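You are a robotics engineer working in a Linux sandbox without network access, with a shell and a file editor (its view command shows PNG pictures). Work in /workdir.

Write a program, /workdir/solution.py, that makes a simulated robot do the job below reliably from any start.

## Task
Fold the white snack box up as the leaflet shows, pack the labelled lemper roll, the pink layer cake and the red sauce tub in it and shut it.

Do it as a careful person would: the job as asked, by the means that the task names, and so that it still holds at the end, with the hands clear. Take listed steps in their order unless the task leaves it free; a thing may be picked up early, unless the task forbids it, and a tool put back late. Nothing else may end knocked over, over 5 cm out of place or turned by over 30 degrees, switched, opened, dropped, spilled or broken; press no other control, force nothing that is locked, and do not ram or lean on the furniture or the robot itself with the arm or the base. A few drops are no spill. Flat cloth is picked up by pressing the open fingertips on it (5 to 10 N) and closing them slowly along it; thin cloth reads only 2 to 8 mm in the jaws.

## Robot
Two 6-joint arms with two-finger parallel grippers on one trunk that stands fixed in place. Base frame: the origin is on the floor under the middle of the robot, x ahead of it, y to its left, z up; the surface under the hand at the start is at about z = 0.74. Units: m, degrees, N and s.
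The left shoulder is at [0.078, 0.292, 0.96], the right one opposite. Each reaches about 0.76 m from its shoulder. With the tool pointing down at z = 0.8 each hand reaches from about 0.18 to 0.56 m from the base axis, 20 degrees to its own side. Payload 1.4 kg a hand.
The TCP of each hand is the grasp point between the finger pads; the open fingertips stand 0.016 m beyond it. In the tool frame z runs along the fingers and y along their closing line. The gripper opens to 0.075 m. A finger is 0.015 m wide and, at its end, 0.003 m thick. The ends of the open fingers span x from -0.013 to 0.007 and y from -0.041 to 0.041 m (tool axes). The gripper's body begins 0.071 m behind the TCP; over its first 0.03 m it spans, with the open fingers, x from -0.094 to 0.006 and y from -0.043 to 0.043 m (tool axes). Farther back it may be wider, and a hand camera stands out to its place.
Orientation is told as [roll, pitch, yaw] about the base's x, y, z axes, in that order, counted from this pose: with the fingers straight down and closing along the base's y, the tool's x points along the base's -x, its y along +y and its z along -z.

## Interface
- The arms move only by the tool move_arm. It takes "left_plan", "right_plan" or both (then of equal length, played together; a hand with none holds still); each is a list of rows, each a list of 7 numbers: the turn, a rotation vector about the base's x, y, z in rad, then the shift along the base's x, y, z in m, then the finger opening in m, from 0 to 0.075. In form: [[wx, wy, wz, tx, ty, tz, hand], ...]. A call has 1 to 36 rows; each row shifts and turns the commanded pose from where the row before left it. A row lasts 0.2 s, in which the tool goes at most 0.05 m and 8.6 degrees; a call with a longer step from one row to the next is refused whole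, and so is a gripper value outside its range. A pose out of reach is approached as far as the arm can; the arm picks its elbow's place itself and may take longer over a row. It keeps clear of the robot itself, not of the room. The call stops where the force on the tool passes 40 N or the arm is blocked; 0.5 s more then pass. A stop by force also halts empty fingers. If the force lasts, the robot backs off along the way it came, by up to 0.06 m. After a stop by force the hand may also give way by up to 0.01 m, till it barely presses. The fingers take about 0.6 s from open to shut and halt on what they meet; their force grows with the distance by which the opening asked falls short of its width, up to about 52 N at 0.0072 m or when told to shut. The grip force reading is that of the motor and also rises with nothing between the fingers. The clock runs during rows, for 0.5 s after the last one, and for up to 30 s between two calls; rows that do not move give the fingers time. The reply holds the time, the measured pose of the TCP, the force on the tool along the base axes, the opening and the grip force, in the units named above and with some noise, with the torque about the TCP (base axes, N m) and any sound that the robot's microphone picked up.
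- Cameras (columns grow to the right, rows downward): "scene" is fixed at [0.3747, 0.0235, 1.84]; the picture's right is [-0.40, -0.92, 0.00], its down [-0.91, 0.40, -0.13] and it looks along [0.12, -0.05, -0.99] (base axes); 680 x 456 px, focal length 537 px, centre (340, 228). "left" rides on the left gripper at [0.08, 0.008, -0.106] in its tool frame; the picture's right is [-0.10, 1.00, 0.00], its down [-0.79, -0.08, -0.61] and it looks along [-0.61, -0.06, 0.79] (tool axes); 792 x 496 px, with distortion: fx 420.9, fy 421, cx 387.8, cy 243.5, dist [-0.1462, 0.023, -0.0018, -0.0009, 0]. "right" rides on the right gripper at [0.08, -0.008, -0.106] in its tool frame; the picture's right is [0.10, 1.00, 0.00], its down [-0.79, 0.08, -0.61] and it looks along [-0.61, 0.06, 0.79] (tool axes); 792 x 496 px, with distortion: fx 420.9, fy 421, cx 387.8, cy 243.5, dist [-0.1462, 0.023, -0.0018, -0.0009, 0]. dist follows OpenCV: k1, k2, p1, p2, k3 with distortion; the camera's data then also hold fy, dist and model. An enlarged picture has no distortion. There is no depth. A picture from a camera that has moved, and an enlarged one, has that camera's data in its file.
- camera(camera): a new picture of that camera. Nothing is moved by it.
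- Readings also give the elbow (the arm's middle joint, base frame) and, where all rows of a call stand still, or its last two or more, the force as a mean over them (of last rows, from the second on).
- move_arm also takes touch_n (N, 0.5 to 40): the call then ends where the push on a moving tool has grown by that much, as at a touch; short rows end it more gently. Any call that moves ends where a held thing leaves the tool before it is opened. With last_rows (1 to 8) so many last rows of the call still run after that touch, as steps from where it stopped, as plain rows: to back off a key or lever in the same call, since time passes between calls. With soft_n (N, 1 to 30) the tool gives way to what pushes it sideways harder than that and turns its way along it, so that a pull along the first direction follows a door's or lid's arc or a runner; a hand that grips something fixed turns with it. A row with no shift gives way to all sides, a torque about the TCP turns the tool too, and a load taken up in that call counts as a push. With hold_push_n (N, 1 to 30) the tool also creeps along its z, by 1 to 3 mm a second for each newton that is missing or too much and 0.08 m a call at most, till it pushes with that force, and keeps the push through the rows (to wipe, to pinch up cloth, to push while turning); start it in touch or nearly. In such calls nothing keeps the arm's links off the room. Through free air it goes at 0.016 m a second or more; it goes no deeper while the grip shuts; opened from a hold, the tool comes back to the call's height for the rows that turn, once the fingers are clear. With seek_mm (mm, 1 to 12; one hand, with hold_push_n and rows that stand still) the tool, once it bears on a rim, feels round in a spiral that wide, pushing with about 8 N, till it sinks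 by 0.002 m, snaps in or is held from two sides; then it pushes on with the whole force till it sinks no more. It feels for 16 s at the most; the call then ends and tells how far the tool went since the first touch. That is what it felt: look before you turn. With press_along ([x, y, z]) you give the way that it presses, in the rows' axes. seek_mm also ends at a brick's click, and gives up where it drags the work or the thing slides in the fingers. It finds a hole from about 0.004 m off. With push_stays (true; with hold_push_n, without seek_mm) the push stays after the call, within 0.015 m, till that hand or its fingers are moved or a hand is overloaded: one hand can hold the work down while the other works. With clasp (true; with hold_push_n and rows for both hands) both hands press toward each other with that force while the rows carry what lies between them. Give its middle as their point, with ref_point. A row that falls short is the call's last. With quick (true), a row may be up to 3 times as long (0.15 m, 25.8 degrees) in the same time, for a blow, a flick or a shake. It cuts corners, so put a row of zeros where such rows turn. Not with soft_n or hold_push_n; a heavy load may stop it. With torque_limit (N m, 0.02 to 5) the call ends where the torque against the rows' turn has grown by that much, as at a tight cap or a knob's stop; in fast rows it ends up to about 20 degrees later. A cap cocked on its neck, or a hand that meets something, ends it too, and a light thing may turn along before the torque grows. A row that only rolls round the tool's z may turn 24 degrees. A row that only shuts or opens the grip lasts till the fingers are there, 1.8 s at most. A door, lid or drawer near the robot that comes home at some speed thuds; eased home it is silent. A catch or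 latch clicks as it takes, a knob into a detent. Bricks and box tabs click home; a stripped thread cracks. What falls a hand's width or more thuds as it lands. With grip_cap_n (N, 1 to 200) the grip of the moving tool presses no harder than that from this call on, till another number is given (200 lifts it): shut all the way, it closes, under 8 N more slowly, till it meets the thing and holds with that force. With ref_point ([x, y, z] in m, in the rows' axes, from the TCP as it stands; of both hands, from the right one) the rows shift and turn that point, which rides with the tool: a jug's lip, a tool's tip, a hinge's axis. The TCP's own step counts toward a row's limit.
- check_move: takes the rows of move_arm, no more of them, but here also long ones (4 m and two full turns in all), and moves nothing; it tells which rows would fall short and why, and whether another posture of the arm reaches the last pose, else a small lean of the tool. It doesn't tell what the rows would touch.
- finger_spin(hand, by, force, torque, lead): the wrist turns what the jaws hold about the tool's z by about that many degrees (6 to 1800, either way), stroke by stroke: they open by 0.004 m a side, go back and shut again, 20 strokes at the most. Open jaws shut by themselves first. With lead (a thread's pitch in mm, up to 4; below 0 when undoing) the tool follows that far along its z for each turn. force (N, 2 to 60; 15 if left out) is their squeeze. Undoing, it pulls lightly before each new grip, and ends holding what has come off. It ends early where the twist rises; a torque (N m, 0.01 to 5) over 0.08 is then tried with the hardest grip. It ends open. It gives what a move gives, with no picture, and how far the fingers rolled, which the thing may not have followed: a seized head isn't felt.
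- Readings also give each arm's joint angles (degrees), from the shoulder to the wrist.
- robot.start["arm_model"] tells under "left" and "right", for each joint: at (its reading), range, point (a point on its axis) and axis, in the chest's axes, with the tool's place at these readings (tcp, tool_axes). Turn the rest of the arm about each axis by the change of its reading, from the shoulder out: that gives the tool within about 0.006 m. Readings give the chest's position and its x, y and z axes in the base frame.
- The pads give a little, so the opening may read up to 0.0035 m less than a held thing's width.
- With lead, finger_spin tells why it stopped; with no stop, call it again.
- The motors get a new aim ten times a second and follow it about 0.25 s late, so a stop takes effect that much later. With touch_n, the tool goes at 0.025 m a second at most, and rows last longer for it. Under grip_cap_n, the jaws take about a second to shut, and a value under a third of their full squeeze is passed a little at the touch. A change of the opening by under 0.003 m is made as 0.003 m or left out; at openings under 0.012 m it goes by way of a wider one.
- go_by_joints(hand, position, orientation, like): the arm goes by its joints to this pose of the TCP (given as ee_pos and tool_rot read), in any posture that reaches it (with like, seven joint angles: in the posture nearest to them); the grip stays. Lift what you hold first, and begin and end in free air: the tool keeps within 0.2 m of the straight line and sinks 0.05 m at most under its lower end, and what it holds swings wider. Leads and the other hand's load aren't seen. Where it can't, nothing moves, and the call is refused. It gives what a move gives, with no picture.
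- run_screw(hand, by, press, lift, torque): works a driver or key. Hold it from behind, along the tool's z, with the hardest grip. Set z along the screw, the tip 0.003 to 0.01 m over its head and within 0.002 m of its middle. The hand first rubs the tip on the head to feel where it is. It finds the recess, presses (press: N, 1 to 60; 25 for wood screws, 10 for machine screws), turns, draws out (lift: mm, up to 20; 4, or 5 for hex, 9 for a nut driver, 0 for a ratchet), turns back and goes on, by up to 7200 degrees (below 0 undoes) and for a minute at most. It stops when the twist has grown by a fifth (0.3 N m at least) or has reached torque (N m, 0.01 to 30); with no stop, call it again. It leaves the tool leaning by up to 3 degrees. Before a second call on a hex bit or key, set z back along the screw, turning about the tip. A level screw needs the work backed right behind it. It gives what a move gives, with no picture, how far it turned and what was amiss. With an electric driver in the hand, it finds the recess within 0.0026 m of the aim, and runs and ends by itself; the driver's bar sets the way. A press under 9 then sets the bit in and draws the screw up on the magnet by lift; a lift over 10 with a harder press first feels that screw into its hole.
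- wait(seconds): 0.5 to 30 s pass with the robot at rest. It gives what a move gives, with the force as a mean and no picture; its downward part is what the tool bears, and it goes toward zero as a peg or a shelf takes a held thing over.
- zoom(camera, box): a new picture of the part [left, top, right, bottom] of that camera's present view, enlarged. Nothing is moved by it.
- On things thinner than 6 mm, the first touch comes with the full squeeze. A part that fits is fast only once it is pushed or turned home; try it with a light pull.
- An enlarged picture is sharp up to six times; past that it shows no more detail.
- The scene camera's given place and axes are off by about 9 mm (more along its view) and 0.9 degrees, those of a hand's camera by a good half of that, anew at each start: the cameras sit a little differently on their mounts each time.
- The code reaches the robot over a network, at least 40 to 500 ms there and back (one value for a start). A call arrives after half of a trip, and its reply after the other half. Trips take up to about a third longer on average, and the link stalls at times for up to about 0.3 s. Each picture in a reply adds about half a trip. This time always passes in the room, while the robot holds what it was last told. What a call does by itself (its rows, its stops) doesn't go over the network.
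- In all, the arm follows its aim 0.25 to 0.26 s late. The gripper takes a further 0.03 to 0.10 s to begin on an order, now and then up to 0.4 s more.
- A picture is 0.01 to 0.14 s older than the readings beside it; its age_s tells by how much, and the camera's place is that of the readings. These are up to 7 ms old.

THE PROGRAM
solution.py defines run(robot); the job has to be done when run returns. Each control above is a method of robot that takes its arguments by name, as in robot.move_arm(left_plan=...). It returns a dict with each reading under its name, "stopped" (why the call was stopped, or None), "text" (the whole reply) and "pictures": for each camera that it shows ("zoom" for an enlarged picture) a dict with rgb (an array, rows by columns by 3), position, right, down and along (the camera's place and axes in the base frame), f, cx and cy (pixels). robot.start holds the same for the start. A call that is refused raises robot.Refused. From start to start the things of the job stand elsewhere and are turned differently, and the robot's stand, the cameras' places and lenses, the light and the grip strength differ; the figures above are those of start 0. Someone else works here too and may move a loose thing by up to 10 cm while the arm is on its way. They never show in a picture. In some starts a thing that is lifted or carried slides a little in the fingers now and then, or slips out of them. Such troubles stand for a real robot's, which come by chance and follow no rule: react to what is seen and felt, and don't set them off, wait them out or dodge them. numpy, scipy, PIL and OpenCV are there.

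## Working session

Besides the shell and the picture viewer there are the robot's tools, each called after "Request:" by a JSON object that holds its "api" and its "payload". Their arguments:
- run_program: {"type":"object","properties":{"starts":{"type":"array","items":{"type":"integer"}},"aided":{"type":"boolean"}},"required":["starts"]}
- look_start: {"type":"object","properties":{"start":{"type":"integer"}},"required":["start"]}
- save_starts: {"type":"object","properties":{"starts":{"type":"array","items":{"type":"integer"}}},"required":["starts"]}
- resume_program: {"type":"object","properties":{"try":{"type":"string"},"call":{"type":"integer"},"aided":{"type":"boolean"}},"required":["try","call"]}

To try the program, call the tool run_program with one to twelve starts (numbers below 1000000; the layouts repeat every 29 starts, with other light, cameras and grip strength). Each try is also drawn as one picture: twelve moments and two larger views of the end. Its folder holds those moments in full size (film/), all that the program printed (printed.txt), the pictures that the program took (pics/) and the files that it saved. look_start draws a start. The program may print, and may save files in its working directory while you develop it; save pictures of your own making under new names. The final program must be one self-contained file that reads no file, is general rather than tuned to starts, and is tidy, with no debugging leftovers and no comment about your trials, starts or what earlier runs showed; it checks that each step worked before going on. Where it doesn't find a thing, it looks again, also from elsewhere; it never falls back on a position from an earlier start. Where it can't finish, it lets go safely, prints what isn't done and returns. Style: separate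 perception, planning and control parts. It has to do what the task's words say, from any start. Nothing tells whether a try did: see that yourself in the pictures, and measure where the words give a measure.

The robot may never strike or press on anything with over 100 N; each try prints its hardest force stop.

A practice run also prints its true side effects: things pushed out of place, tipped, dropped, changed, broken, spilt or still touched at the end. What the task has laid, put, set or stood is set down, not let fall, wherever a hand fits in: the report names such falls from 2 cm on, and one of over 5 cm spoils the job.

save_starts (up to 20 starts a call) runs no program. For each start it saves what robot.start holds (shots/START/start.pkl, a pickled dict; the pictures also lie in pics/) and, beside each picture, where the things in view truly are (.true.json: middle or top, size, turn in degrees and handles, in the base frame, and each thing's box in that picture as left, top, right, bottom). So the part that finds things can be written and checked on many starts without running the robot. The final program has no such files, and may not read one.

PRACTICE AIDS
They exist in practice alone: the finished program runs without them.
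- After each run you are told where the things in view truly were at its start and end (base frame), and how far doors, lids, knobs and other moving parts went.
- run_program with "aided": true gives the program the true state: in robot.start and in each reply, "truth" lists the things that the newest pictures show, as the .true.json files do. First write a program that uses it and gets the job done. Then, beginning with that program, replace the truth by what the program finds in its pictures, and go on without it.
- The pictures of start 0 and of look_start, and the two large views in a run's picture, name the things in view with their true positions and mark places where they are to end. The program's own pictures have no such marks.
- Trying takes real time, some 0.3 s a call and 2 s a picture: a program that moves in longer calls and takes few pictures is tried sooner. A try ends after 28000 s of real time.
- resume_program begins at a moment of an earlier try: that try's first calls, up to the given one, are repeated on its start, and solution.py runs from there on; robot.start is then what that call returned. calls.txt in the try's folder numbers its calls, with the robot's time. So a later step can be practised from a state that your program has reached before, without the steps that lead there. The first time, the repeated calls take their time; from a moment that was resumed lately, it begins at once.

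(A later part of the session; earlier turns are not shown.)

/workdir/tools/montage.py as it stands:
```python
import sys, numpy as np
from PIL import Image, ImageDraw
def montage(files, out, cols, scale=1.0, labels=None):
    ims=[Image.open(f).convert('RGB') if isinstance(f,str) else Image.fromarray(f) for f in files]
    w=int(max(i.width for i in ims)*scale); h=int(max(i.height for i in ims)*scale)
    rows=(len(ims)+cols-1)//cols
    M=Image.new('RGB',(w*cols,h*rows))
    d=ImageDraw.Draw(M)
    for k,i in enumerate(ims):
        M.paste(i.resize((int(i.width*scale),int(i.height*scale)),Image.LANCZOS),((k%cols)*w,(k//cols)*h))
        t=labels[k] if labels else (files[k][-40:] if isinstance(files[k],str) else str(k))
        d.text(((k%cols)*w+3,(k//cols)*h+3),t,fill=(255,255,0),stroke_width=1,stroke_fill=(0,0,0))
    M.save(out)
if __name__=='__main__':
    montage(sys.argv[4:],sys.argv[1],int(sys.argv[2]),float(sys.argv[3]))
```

```bash
cd /workdir; ls runs/130_start245/pics | grep png | tail -62 | tr '\n' ' '; echo; sed -n '335,400p' runs/130_start245/calls.txt | tr '\n' ';'; echo; ls runs/130_start256/pics | grep png | sed -n 20,60p | tr '\n' ' '; sed -n '50,135p' runs/130_start256/calls.txt | tr '\n' ';'
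```

```text
349_zoom.png 350_zoom.png 351_zoom.png 352_zoom.png 353_zoom.png 354_zoom.png 355_zoom.png 356_left.png 357_right.png 362_zoom.png 363_zoom.png 364_zoom.png 365_zoom.png 366_left.png 368_left.png 370_left.png 376_zoom.png 378_zoom.png 387_zoom.png 388_zoom.png 389_zoom.png 390_zoom.png 391_zoom.png 392_zoom.png 393_zoom.png 394_left.png 395_right.png 397_right.png 399_right.png 405_zoom.png 407_zoom.png 413_zoom.png 414_zoom.png 415_zoom.png 416_zoom.png 418_zoom.png 422_zoom.png 430_zoom.png 437_right.png 443_zoom.png 449_left.png 450_zoom.png 452_left.png 466_zoom.png 467_zoom.png 470_zoom.png 474_zoom.png 475_scene.png 476_left.png 478_scene.png 479_left.png 484_zoom.png 485_zoom.png 487_zoom.png 492_zoom.png 493_scene.png 494_zoom.png 495_zoom.png 497_zoom.png 500_zoom.png 501_zoom.png 503_zoom.png 
335 547.9 s move_arm;336 548.0 s zoom;337 551.1 s move_arm;338 551.1 s zoom;339 553.7 s move_arm;340 554.5 s move_arm;341 556.9 s move_arm;342 560.3 s move_arm;343 561.1 s go_by_joints;344 563.4 s move_arm;345 564.2 s go_by_joints;346 564.3 s zoom;347 564.5 s zoom;348 564.8 s zoom;349 565.0 s zoom;350 565.2 s zoom;351 565.5 s zoom;352 565.7 s zoom;353 566.0 s camera;354 566.3 s camera;355 568.9 s move_arm;356 569.0 s camera;357 570.4 s move_arm;358 570.5 s camera;359 571.9 s move_arm;360 572.8 s move_arm;361 575.4 s move_arm;362 583.2 s move_arm;363 584.8 s move_arm;364 584.9 s zoom;365 587.4 s move_arm;366 587.5 s zoom;367 590.0 s move_arm;368 590.8 s move_arm;369 593.0 s move_arm;370 597.5 s move_arm;371 597.6 s zoom;372 597.8 s zoom;373 598.1 s zoom;374 598.2 s zoom;375 602.0 s move_arm;376 602.0 s zoom;377 603.6 s move_arm;378 605.4 s move_arm;379 607.6 s move_arm;380 607.7 s zoom;381 611.8 s move_arm;382 613.0 s move_arm;383 616.4 s move_arm;384 619.8 s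 move_arm;385 625.1 s move_arm;386 628.3 s move_arm;387 628.4 s zoom;388 637.1 s move_arm;389 638.1 s move_arm;390 643.6 s move_arm;391 646.7 s move_arm;392 649.7 s move_arm;393 650.5 s move_arm;394 650.6 s camera;395 657.9 s move_arm;396 659.2 s move_arm;397 662.1 s move_arm;398 665.1 s move_arm;399 665.2 s zoom;400 672.7 s move_arm;
035_left.png 049_zoom.png 050_scene.png 051_zoom.png 052_zoom.png 055_left.png 057_left.png 062_left.png 066_left.png 068_left.png 072_scene.png 073_zoom.png 074_zoom.png 078_right.png 080_right.png 092_scene.png 093_zoom.png 094_zoom.png 096_right.png 099_right.png 111_zoom.png 112_zoom.png 113_zoom.png 114_zoom.png 115_left.png 116_right.png 121_zoom.png 124_scene.png 125_zoom.png 126_zoom.png 127_scene.png 128_zoom.png 132_zoom.png 138_scene.png 139_zoom.png 142_zoom.png 148_scene.png 149_zoom.png 152_zoom.png 158_scene.png 159_zoom.png 50 66.9 s move_arm;51 69.5 s move_arm;52 69.7 s camera;53 77.8 s move_arm;54 79.1 s move_arm;55 79.2 s camera;56 82.1 s wait;57 82.3 s camera;58 84.9 s move_arm;59 88.2 s move_arm;60 88.5 s camera;61 88.8 s zoom;62 89.1 s zoom;63 94.1 s move_arm;64 95.5 s go_by_joints;65 95.8 s camera;66 97.8 s move_arm;67 98.0 s camera;68 100.2 s move_arm;69 101.8 s move_arm;70 104.6 s move_arm;71 108.2 s move_arm;72 110.9 s wait;73 113.6 s move_arm;74 117.0 s move_arm;75 117.9 s go_by_joints;76 118.1 s camera;77 118.4 s zoom;78 118.7 s zoom;79 123.2 s move_arm;80 123.4 s camera;81 124.9 s move_arm;82 125.1 s camera;83 126.6 s move_arm;84 127.5 s move_arm;85 130.3 s move_arm;86 138.2 s move_arm;87 141.9 s move_arm;88 143.6 s move_arm;89 145.0 s move_arm;90 147.5 s move_arm;91 150.3 s move_arm;92 150.5 s zoom;93 150.8 s zoom;94 151.2 s zoom;95 151.7 s zoom;96 152.1 s camera;97 152.4 s camera;98 154.8 s move_arm;99 155.6 s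 go_by_joints;100 157.9 s move_arm;101 158.1 s zoom;102 160.7 s move_arm;103 163.1 s move_arm;104 163.2 s camera;105 163.5 s zoom;106 163.8 s zoom;107 164.3 s camera;108 164.6 s zoom;109 170.1 s move_arm;110 173.3 s move_arm;111 173.5 s zoom;112 179.8 s move_arm;113 181.2 s move_arm;114 184.8 s move_arm;115 187.9 s move_arm;116 188.0 s camera;117 188.3 s zoom;118 193.5 s move_arm;119 196.1 s move_arm;120 196.2 s zoom;121 200.6 s move_arm;122 202.1 s move_arm;123 205.2 s move_arm;124 208.2 s move_arm;125 208.3 s camera;126 208.7 s zoom;127 214.1 s move_arm;128 216.9 s move_arm;129 217.0 s zoom;130 222.6 s move_arm;131 224.1 s move_arm;132 226.5 s move_arm;133 230.0 s move_arm;134 230.2 s camera;135 230.6 s zoom;
```

View /workdir/runs/130_start245/film.png

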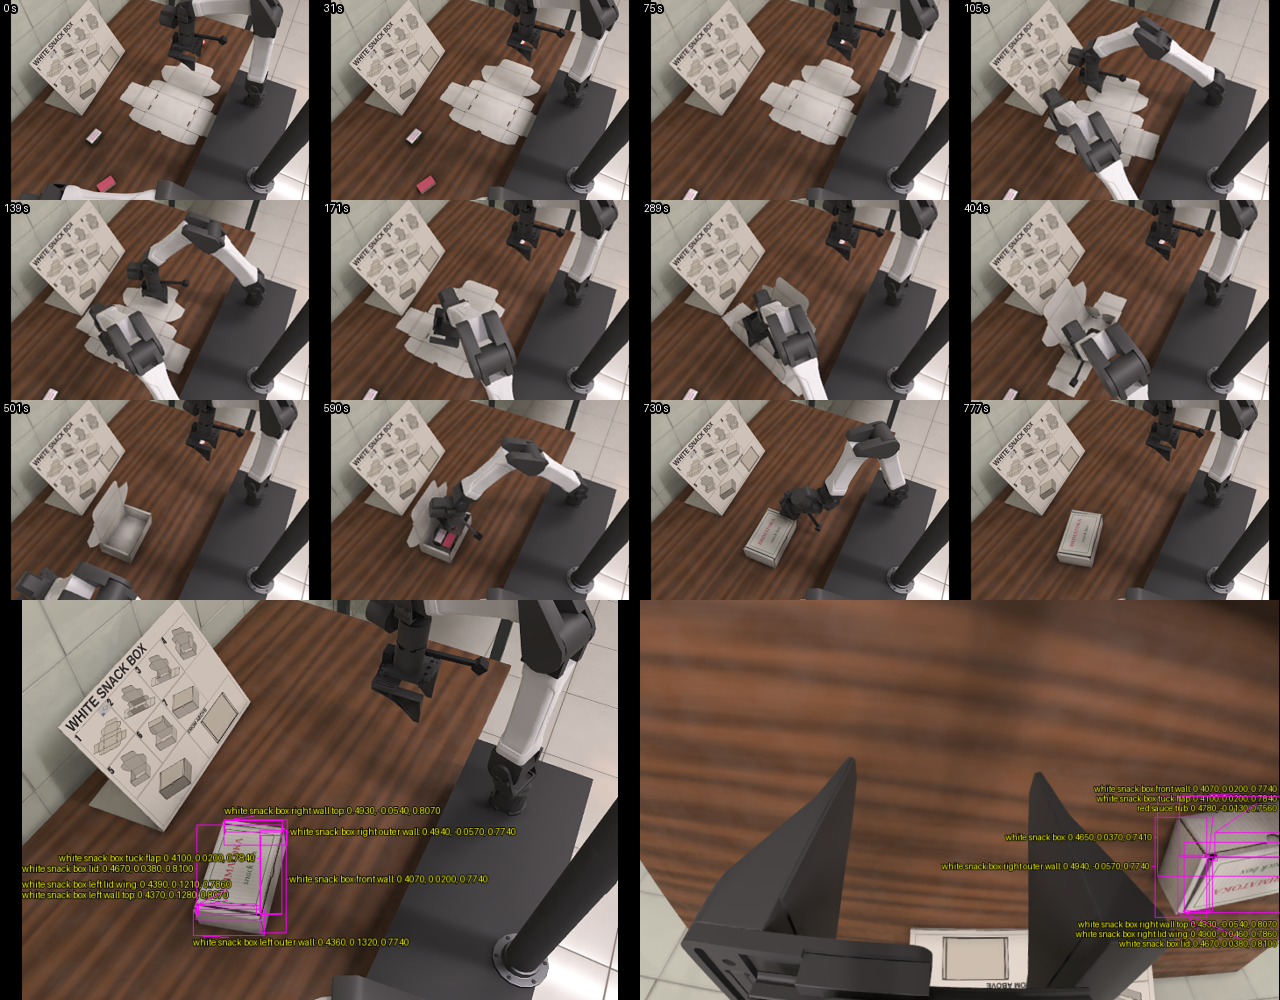

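```bash
cd /workdir; sed -n '400,460p' runs/130_start245/calls.txt | tr '\n' ';'; python3 tools/montage.py view/a.png 3 0.55 runs/130_start245/pics/{452_left,466_zoom,467_zoom,470_zoom,474_zoom,484_zoom,487_zoom,492_zoom,497_zoom}.png
```

```text
400 672.7 s move_arm;401 678.1 s move_arm;402 681.2 s move_arm;403 684.4 s move_arm;404 685.2 s move_arm;405 685.3 s camera;406 685.6 s zoom;407 692.6 s move_arm;408 692.7 s camera;409 697.4 s move_arm;410 698.8 s move_arm;411 701.8 s move_arm;412 705.1 s move_arm;413 707.5 s move_arm;414 708.3 s move_arm;415 709.1 s move_arm;416 709.9 s move_arm;417 712.4 s move_arm;418 715.2 s move_arm;419 718.6 s move_arm;420 719.4 s go_by_joints;421 719.5 s zoom;422 719.7 s zoom;423 723.1 s move_arm;424 723.9 s go_by_joints;425 724.0 s zoom;426 725.5 s move_arm;427 727.5 s move_arm;428 729.7 s move_arm;429 729.8 s zoom;430 729.9 s camera;431 730.2 s camera;432 732.5 s move_arm;433 732.6 s camera;434 732.8 s camera;435 735.6 s move_arm;436 737.8 s move_arm;437 741.4 s move_arm;438 744.5 s move_arm;439 744.6 s zoom;440 744.8 s zoom;441 748.1 s move_arm;442 748.2 s zoom;443 749.7 s move_arm;444 751.5 s move_arm;445 754.2 s move_arm;446 757.3 s move_arm;447 757.4 s zoom;448 757.5 s camera;449 757.8 s zoom;450 757.9 s zoom;451 761.5 s move_arm;452 761.6 s zoom;453 764.2 s move_arm;454 767.3 s move_arm;455 767.4 s zoom;456 767.5 s zoom;457 771.1 s move_arm;458 771.2 s zoom;459 773.9 s move_arm;460 776.9 s move_arm;
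```

View /workdir/view/a.png

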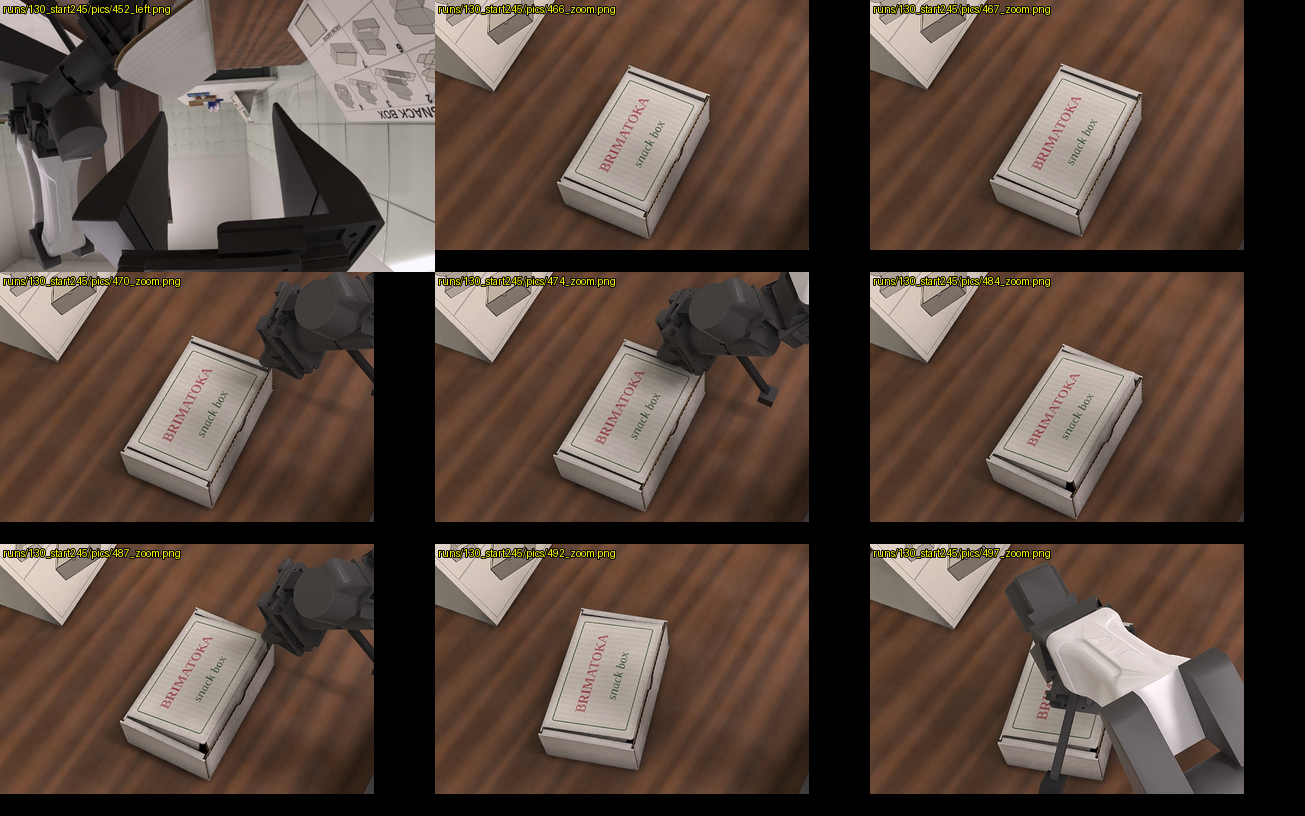

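```bash
cd /workdir; sed -n '36,56p' runs/130_start256/calls.txt | tr '\n' ';'; grep -h "measured lid" runs/1[01]*_start*/log.txt | awk '{print $4}' | sort | uniq -c;  python3 tools/montage.py view/a.png 3 0.55 runs/130_start256/pics/{055_left,057_left,062_left,066_left,074_zoom,078_right,080_right,096_right,099_right}.png
```

```text
36 49.5 s move_arm;37 50.4 s move_arm;38 52.8 s move_arm;39 55.3 s move_arm;40 56.2 s go_by_joints;41 56.4 s zoom;42 56.8 s camera;43 57.1 s zoom;44 57.4 s zoom;45 62.2 s move_arm;46 62.4 s camera;47 63.9 s move_arm;48 64.1 s camera;49 66.0 s move_arm;50 66.9 s move_arm;51 69.5 s move_arm;52 69.7 s camera;53 77.8 s move_arm;54 79.1 s move_arm;55 79.2 s camera;56 82.1 s wait;      1 86.0
      1 88.0
     25 92.0
```

View /workdir/view/a.png

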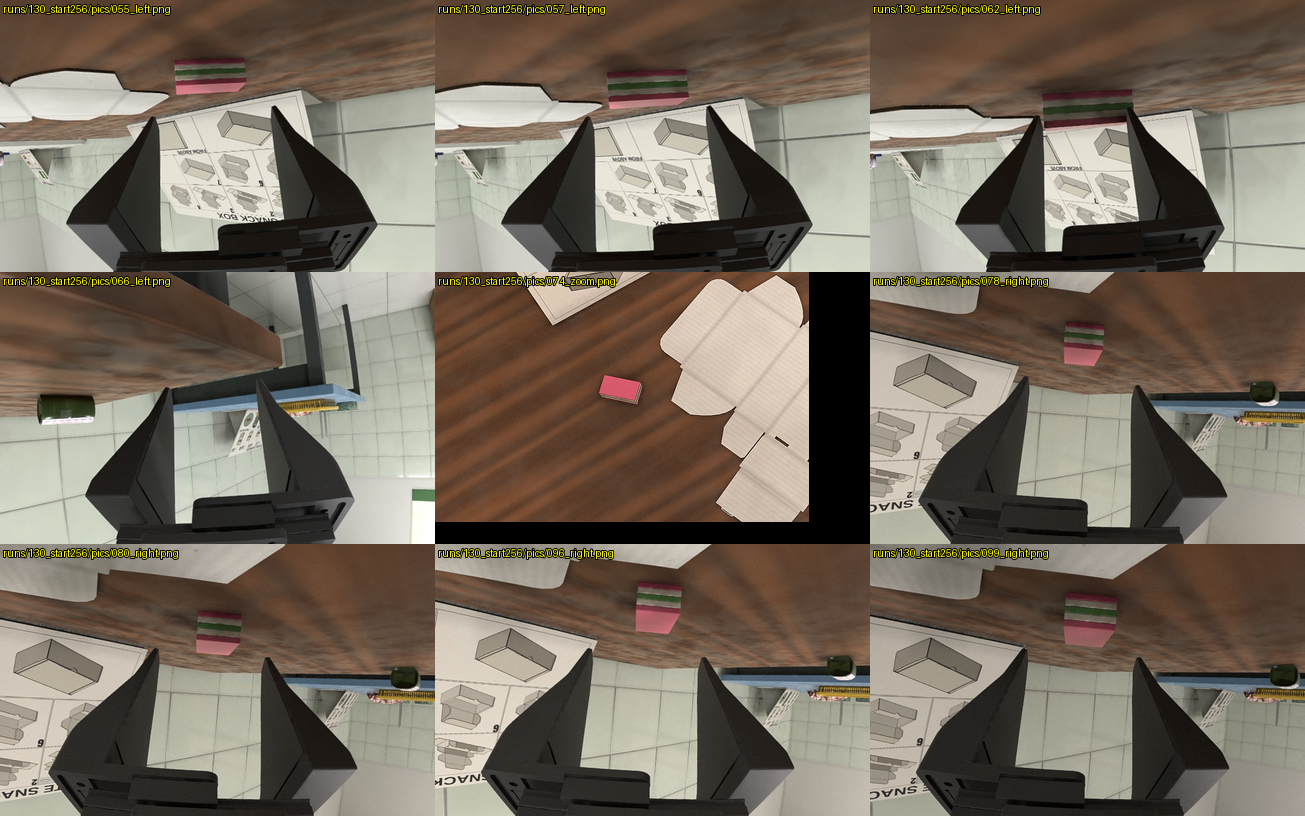

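```bash
cd /workdir; cat > solution.py <<'EOF'
def run(robot):
    r=robot.start
    print({k:r.get(k) for k in ('time_s','left_opening','right_opening','left_grip_force','right_grip_force','right_ee_pos','right_contact_force','stopped')})
    print([t for t in r.get('truth',()) if 'cake' in t['name']])
EOF
```

```text
(no output)
```

Request:
{"api": "resume_program", "payload": {"try": "130_start256", "call": 71, "aided": true}}

```text
start 256: the program ran to its end; ended at 108 s after 0 calls; force stops 0; side effects: none; picture: runs/131_start256/film.png
truly, at the start (base frame, m): white snack box middle [0.46, -0.228, 0.741], turned -72.0 degrees; labelled lemper roll middle [0.509, 0.155, 0.757], turned 0.0 degrees; white snack box inside top [0.464, -0.226, 0.743], turned -72.0 degrees; pink layer cake middle [0.685, 0.034, 0.751], turned -47.0 degrees; red sauce tub middle [0.491, -0.54, 0.753], turned 104.0 degrees; white snack box front wall middle [0.371, -0.257, 0.741], turned to 0.0 degrees (shut 90.0, open 0.0); white snack box left front ear middle [0.334, -0.14, 0.741], turned to -0.0 degrees (shut 90.0, open 0.0); white snack box right front ear middle [0.41, -0.373, 0.741], turned to -0.0 degrees (shut 90.0, open 0.0); white snack box left outer wall middle [0.42, -0.103, 0.741], turned to 0.0 degrees (shut 90.0, open 0.0); white snack box left wall top middle [0.409, -0.069, 0.741], turned to 0.0 degrees (shut 90.0, open 0.0); white snack box right outer wall middle [0.501, -0.352, 0.741], turned to 0.0 degrees (shut 90.0, open 0.0); white snack box left inner wall middle [0.398, -0.035, 0.741], turned to 0.0 degrees (shut 90.0, open 0.0); white snack box right wall top middle [0.512, -0.386, 0.741], turned to 0.0 degrees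 (shut 90.0, open 0.0); white snack box back wall middle [0.55, -0.199, 0.741], turned to -0.0 degrees (shut 90.0, open 0.0); white snack box left back ear middle [0.511, -0.083, 0.741], turned to 0.0 degrees (shut 90.0, open 0.0); white snack box right inner wall middle [0.523, -0.42, 0.741], turned to 0.0 degrees (shut 90.0, open 0.0)
truly, at the end (base frame, m): white snack box middle [0.46, -0.228, 0.741], turned -72.0 degrees; labelled lemper roll middle [0.556, 0.353, 0.757], turned 6.0 degrees; pink layer cake middle [0.674, 0.009, 0.751], turned -48.0 degrees; red sauce tub middle [0.491, -0.54, 0.753], turned 104.0 degrees; white snack box left lid wing middle [0.604, -0.064, 0.741], turned to 0.0 degrees (shut 90.0, open 0.0); white snack box left back ear middle [0.511, -0.083, 0.741], turned to 0.0 degrees (shut 90.0, open 0.0); white snack box lid middle [0.638, -0.17, 0.741], turned to -0.0 degrees (shut 90.0, open 0.0); white snack box tuck flap middle [0.722, -0.143, 0.741], turned to -0.0 degrees (shut 90.0, open 0.0); white snack box back wall middle [0.55, -0.199, 0.741], turned to -0.0 degrees (shut 90.0, open 0.0); white snack box left outer wall middle [0.42, -0.103, 0.741], turned to 0.0 degrees (shut 90.0, open 0.0); white snack box left wall top middle [0.409, -0.069, 0.741], turned to 0.0 degrees (shut 90.0, open 0.0); white snack box left inner wall middle [0.398, -0.035, 0.741], turned to 0.0 degrees (shut 90.0, open 0.0); white snack box right lid wing middle [0.673, -0.276, 0.741], turned to 0.0 degrees (shut 90.0, open 0.0); white snack box right back ear middle [0.586, -0.316, 0.741], turned to 0.0 degrees (shut 90.0, open 0.0); white snack box left front ear middle [0.334, -0.14, 0.741], turned to -0.0 degrees (shut 90.0, open 0.0);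 box leaflet middle [0.94, -0.149, 0.873], turned -93.0 degrees
truly, parts that move: white snack box front wall turns from 90 (shut) to 0 (open) degrees: 0 at the start, 0 to 0 on the way, 0 at the end; white snack box left front ear turns from 90 (shut) to 0 (open) degrees: -0 at the start, -0 to -0 on the way, -0 at the end; white snack box right front ear turns from 90 (shut) to 0 (open) degrees: -0 at the start, -0 to -0 on the way, -0 at the end; white snack box left outer wall turns from 90 (shut) to 0 (open) degrees: 0 at the start, 0 to 0 on the way, 0 at the end; white snack box left wall top turns from 90 (shut) to 0 (open) degrees: 0 at the start, 0 to 0 on the way, 0 at the end; white snack box right outer wall turns from 90 (shut) to 0 (open) degrees: 0 at the start, 0 to 0 on the way, 0 at the end; white snack box left inner wall turns from 90 (shut) to 0 (open) degrees: 0 at the start, 0 to 0 on the way, 0 at the end; white snack box right wall top turns from 90 (shut) to 0 (open) degrees: 0 at the start, 0 to 0 on the way, 0 at the end
{'time_s': 108.2, 'left_opening': 0.0749, 'right_opening': 0.0, 'left_grip_force': 0.1, 'right_grip_force': 12.2, 'right_ee_pos': [0.6237, -0.0398, 0.797], 'right_contact_force': [-5.7, -2.6, 1.6], 'stopped': 'stopped in row 9 (right hand): the held thing left the tool; the commanded pose is now the measured one'}
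[{'name': 'pink layer cake', 'centre': [0.674, 0.009, 0.751], 'size': [0.032, 0.06, 0.022], 'yaw': -48.0, 'tilt': 0, 'foot_top_z': [0.74, 0.762]}]
```

Request:
{"api": "resume_program", "payload": {"try": "130_start256", "call": 85, "aided": true}}

```text
start 256: the program ran to its end; ended at 130 s after 0 calls; force stops 0; side effects: sb cake is still touched; picture: runs/132_start256/film.png
truly, at the start (base frame, m): white snack box middle [0.46, -0.228, 0.741], turned -72.0 degrees; labelled lemper roll middle [0.509, 0.155, 0.757], turned 0.0 degrees; white snack box inside top [0.464, -0.226, 0.743], turned -72.0 degrees; pink layer cake middle [0.685, 0.034, 0.751], turned -47.0 degrees; red sauce tub middle [0.491, -0.54, 0.753], turned 104.0 degrees; white snack box front wall middle [0.371, -0.257, 0.741], turned to 0.0 degrees (shut 90.0, open 0.0); white snack box left front ear middle [0.334, -0.14, 0.741], turned to -0.0 degrees (shut 90.0, open 0.0); white snack box right front ear middle [0.41, -0.373, 0.741], turned to -0.0 degrees (shut 90.0, open 0.0); white snack box left outer wall middle [0.42, -0.103, 0.741], turned to 0.0 degrees (shut 90.0, open 0.0); white snack box left wall top middle [0.409, -0.069, 0.741], turned to 0.0 degrees (shut 90.0, open 0.0); white snack box right outer wall middle [0.501, -0.352, 0.741], turned to 0.0 degrees (shut 90.0, open 0.0); white snack box left inner wall middle [0.398, -0.035, 0.741], turned to 0.0 degrees (shut 90.0, open 0.0); white snack box right wall top middle [0.512, -0.386, 0.741], turned to 0.0 degrees (shut 90.0, open 0.0); white snack box back wall middle [0.55, -0.199, 0.741], turned to -0.0 degrees (shut 90.0, open 0.0); white snack box left back ear middle [0.511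, -0.083, 0.741], turned to 0.0 degrees (shut 90.0, open 0.0); white snack box right inner wall middle [0.523, -0.42, 0.741], turned to 0.0 degrees (shut 90.0, open 0.0)
truly, at the end (base frame, m): white snack box middle [0.46, -0.228, 0.741], turned -72.0 degrees; labelled lemper roll middle [0.556, 0.353, 0.757], turned 6.0 degrees; pink layer cake middle [0.674, 0.008, 0.751], turned -48.0 degrees; red sauce tub middle [0.491, -0.54, 0.753], turned 104.0 degrees; white snack box left lid wing middle [0.604, -0.064, 0.741], turned to 0.0 degrees (shut 90.0, open 0.0); white snack box tuck flap middle [0.722, -0.143, 0.741], turned to -0.0 degrees (shut 90.0, open 0.0); white snack box lid middle [0.638, -0.17, 0.741], turned to -0.0 degrees (shut 90.0, open 0.0); white snack box left back ear middle [0.511, -0.083, 0.741], turned to 0.0 degrees (shut 90.0, open 0.0); white snack box back wall middle [0.55, -0.199, 0.741], turned to -0.0 degrees (shut 90.0, open 0.0); white snack box left wall top middle [0.409, -0.069, 0.741], turned to 0.0 degrees (shut 90.0, open 0.0); white snack box left outer wall middle [0.42, -0.103, 0.741], turned to 0.0 degrees (shut 90.0, open 0.0); white snack box left inner wall middle [0.398, -0.035, 0.741], turned to 0.0 degrees (shut 90.0, open 0.0); white snack box right lid wing middle [0.673, -0.276, 0.741], turned to 0.0 degrees (shut 90.0, open 0.0); box leaflet middle [0.94, -0.149, 0.873], turned -93.0 degrees; white snack box right back ear middle [0.586, -0.316, 0.741], turned to 0.0 degrees (shut 90.0, open 0.0); white snack box left front ear middle [0.334, -0.14, 0.741], turned to -0.0 degrees (shut 90.0, open 0.0)
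truly, parts that move: white snack box front wall turns from 90 (shut) to 0 (open) degrees: 0 at the start, 0 to 0 on the way, 0 at the end; white snack box left front ear turns from 90 (shut) to 0 (open) degrees: -0 at the start, -0 to -0 on the way, -0 at the end; white snack box right front ear turns from 90 (shut) to 0 (open) degrees: -0 at the start, -0 to -0 on the way, -0 at the end; white snack box left outer wall turns from 90 (shut) to 0 (open) degrees: 0 at the start, 0 to 0 on the way, 0 at the end; white snack box left wall top turns from 90 (shut) to 0 (open) degrees: 0 at the start, 0 to 0 on the way, 0 at the end; white snack box right outer wall turns from 90 (shut) to 0 (open) degrees: 0 at the start, 0 to 0 on the way, 0 at the end; white snack box left inner wall turns from 90 (shut) to 0 (open) degrees: 0 at the start, 0 to 0 on the way, 0 at the end; white snack box right wall top turns from 90 (shut) to 0 (open) degrees: 0 at the start, 0 to 0 on the way, 0 at the end
{'time_s': 130.3, 'left_opening': 0.0749, 'right_opening': 0.031, 'left_grip_force': 0.1, 'right_grip_force': 1.3, 'right_ee_pos': [0.6647, 0.0024, 0.7735], 'right_contact_force': [-7.1, -3.1, 1.8], 'stopped': None}
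[{'name': 'pink layer cake', 'centre': [0.674, 0.008, 0.751], 'size': [0.032, 0.06, 0.022], 'yaw': -48.0, 'tilt': 0, 'foot_top_z': [0.74, 0.762]}]
```

```bash
cd /workdir; grep -n "^SNACKS" -B42 -A8 src/b_model.py; sed -n 1,64p src/e_control.py; sed -n 139,200p src/e_control.py
```

```text
154-
155-
156-# ----------------------------------------------------------------------------
157-# The snacks. A snack's frame has x across it, y along it and z up from its foot; lengths in mm.
158-# ----------------------------------------------------------------------------
159-def prism(outline, *levels):
160-    return np.array([(x, y, z) for z in levels for x, y in outline], float)
161-
162-
163-def oblong(width, length):
164-    return [(sx * width / 2, sy * length / 2) for sx in (-1, 1) for sy in (-1, 1)]
165-
166-
167-def disc(diameter):
168-    return arc(0, 0, diameter / 2, 0, 337.5, 16)
169-
170-
171-class Snack:
172-    """Shape and colours of a thing to pack, the grip that it bears (N), and where it stands."""
173-
174-    def __init__(self, name, body, face, colour, face_colour, squeeze, foot=0 * Z, yaw=0.0):
175-        self.name, self.body, self.face, self.colour, self.face_colour = name, body, face, colour, face_colour
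176-        self.squeeze, self.foot, self.yaw = squeeze, foot, yaw
177-
178-    @property
179-    def size(self):
180-        return np.ptp(self.body, axis=0) * MM
181-
182-    @property
183-    def round(self):
184-        return abs(self.size[0] - self.size[1]) < MM
185-
186-    def at(self, foot, yaw):
187-        return Snack(**{**vars(self), 'foot': np.array(foot, float), 'yaw': yaw})
188-
189-    def placed(self, points):
190-        return points * MM @ rot_z(np.radians(self.yaw)).T + self.foot
191-
192-    def points(self):
193-        return piece_points([self.placed(self.body)])
194-
195-
196:SNACKS = [Snack('lemper roll', np.vstack([prism(oblong(38, 60), 7, 27), prism(oblong(26, 58), 0, 34)]),
197-                prism(oblong(29, 56), 34), 'green', 'pale', 2.5),
198-          Snack('layer cake', prism(oblong(32, 60), 0, 22), prism(oblong(32, 60), 22), 'pink', 'pink', 2.0),
199-          Snack('sauce tub', np.vstack([prism(disc(47), 22, 26), prism(disc(40), 0)]),
200-                prism(disc(36), 26), 'red', 'pale', 4.5)]
201-
202-
203-# ----------------------------------------------------------------------------
204-# The robot's shape, as convex pieces given by their corners


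# ----------------------------------------------------------------------------
# Control
# ----------------------------------------------------------------------------
class Stopped(Setback):
    """The robot ended a move early."""


class Arms:
    """Moves the soft arms: a force is made by commanding a pose beyond the one that the hand is to have."""

    def __init__(self, robot, estimate):
        self.robot, self.estimate, self.reading = robot, estimate, robot.start
        self.command, self.aim, self.clicks = {}, {}, 0
        self.adrift = set(HANDS)
        for hand in HANDS:
            self.anchor(hand, self.reading[hand + '_opening'])

    def joints(self, hand):
        return inverse(hand, np.array(self.reading[hand + '_ee_pos']), from_rpy(self.reading[hand + '_tool_rot']))

    def opening(self, hand):
        return self.reading[hand + '_opening']

    def grip_force(self, hand):
        return self.reading[hand + '_grip_force']

    def anchor(self, hand, opening):
        """Takes the pose of a hand that touches nothing as its command."""
        q = self.joints(hand)
        self.command[hand] = q
        self.aim[hand] = aim_of(hand, q + self.estimate.joint_error(hand, q), opening)

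    def spring_torques(self, hand):
        return JOINT_STIFFNESS * (self.command[hand] - self.joints(hand))

    def actual(self, hand):
        """The present aim with the place, axes and force that the hand truly has."""
        q, aim, torques = self.joints(hand), self.aim[hand], self.spring_torques(hand)
        p, R, joints, axes = arm_links(hand, q + self.estimate.joint_error(hand, q) - JOINT_GIVE * torques)
        point = p + R @ aim.offset
        trust = vec(1, 1, 1, 4, 4, 4)
        force = np.linalg.lstsq(np.cross(axes, point - joints) * trust[:, None], torques * trust, rcond=None)[0]
        return aim.but(point=point, axes=R, force=force)

    def lag(self, hand):
        """Where the hand truly is, as seen from its aim."""
        return self.actual(hand).point - self.aim[hand].point

    def command_for(self, hand, aim):
        """The joint angles to ask for; an aim just beyond the arm's range is approached as far as may be."""
        close = []
        for near in drawn_in(hand, aim):
            q = near.joints(hand)
            if q is not None:
                q = near.command(hand, q) - self.estimate.joint_error(hand, q)
            if joint_margin(q) > 0:
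                return q
            close += [q] if joint_margin(q) > -6 else []
        if not close:
            raise Setback('a pose is out of reach of the %s hand' % hand)
        return np.clip(close[0], JOINT_RANGE[:, 0] + 0.005, JOINT_RANGE[:, 1] - 0.005)

    def wait(self, seconds):
        if self.ask(self.robot.wait, seconds=seconds):
            raise Stopped(self.reading['stopped'])

    def settle(self, hand):
        """Friction leaves a free hand short of its aim; asking for as much more brings it there."""
        q, aim = self.joints(hand), self.aim[hand]
        position, axes = forward(hand, q + self.estimate.joint_error(hand, q))
        self.follow({hand: [aim.shifted(np.clip(aim.point - position - axes @ aim.offset, -0.005, 0.005))]})

    def escape(self, hand, opening):
        """Opens the fingers and lifts the hand straight up, wherever it is."""
        rows = [[0, 0, 0, 0, 0, rise, opening] for rise in [0] * 3 + [0.02] * 6]
        self.ask(self.robot.move_arm, **{hand + '_plan': rows})
        self.anchor(hand, opening)
        self.adrift.add(hand)

    def rejoined(self, steps, row):
        """The steps from a row on, after rows that lead there from the present commands."""
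        count = max(self.rows_between(hand, self.command[hand], way[row][1], 0.02) for hand, way in steps.items())
        return {hand: [(way[row][0], self.command[hand] + (way[row][1] - self.command[hand]) * k / count)
                       for k in range(1, count)] + way[row:] for hand, way in steps.items()}

    def realign(self, hand):
        """A stop leaves the robot's command known only roughly; a move to an absolute pose in free air mends that."""
        if hand in self.adrift or np.linalg.norm(self.lag(hand)) > 0.025:
            position, axes = forward(hand, self.command[hand])
            if self.ask(self.robot.go_by_joints, hand=hand, position=position.tolist(),
                        orientation=to_rpy(axes).tolist(),
                        like=self.reading[hand + '_joint angles']):
                raise Stopped(self.reading['stopped'])
            self.adrift.discard(hand)
```

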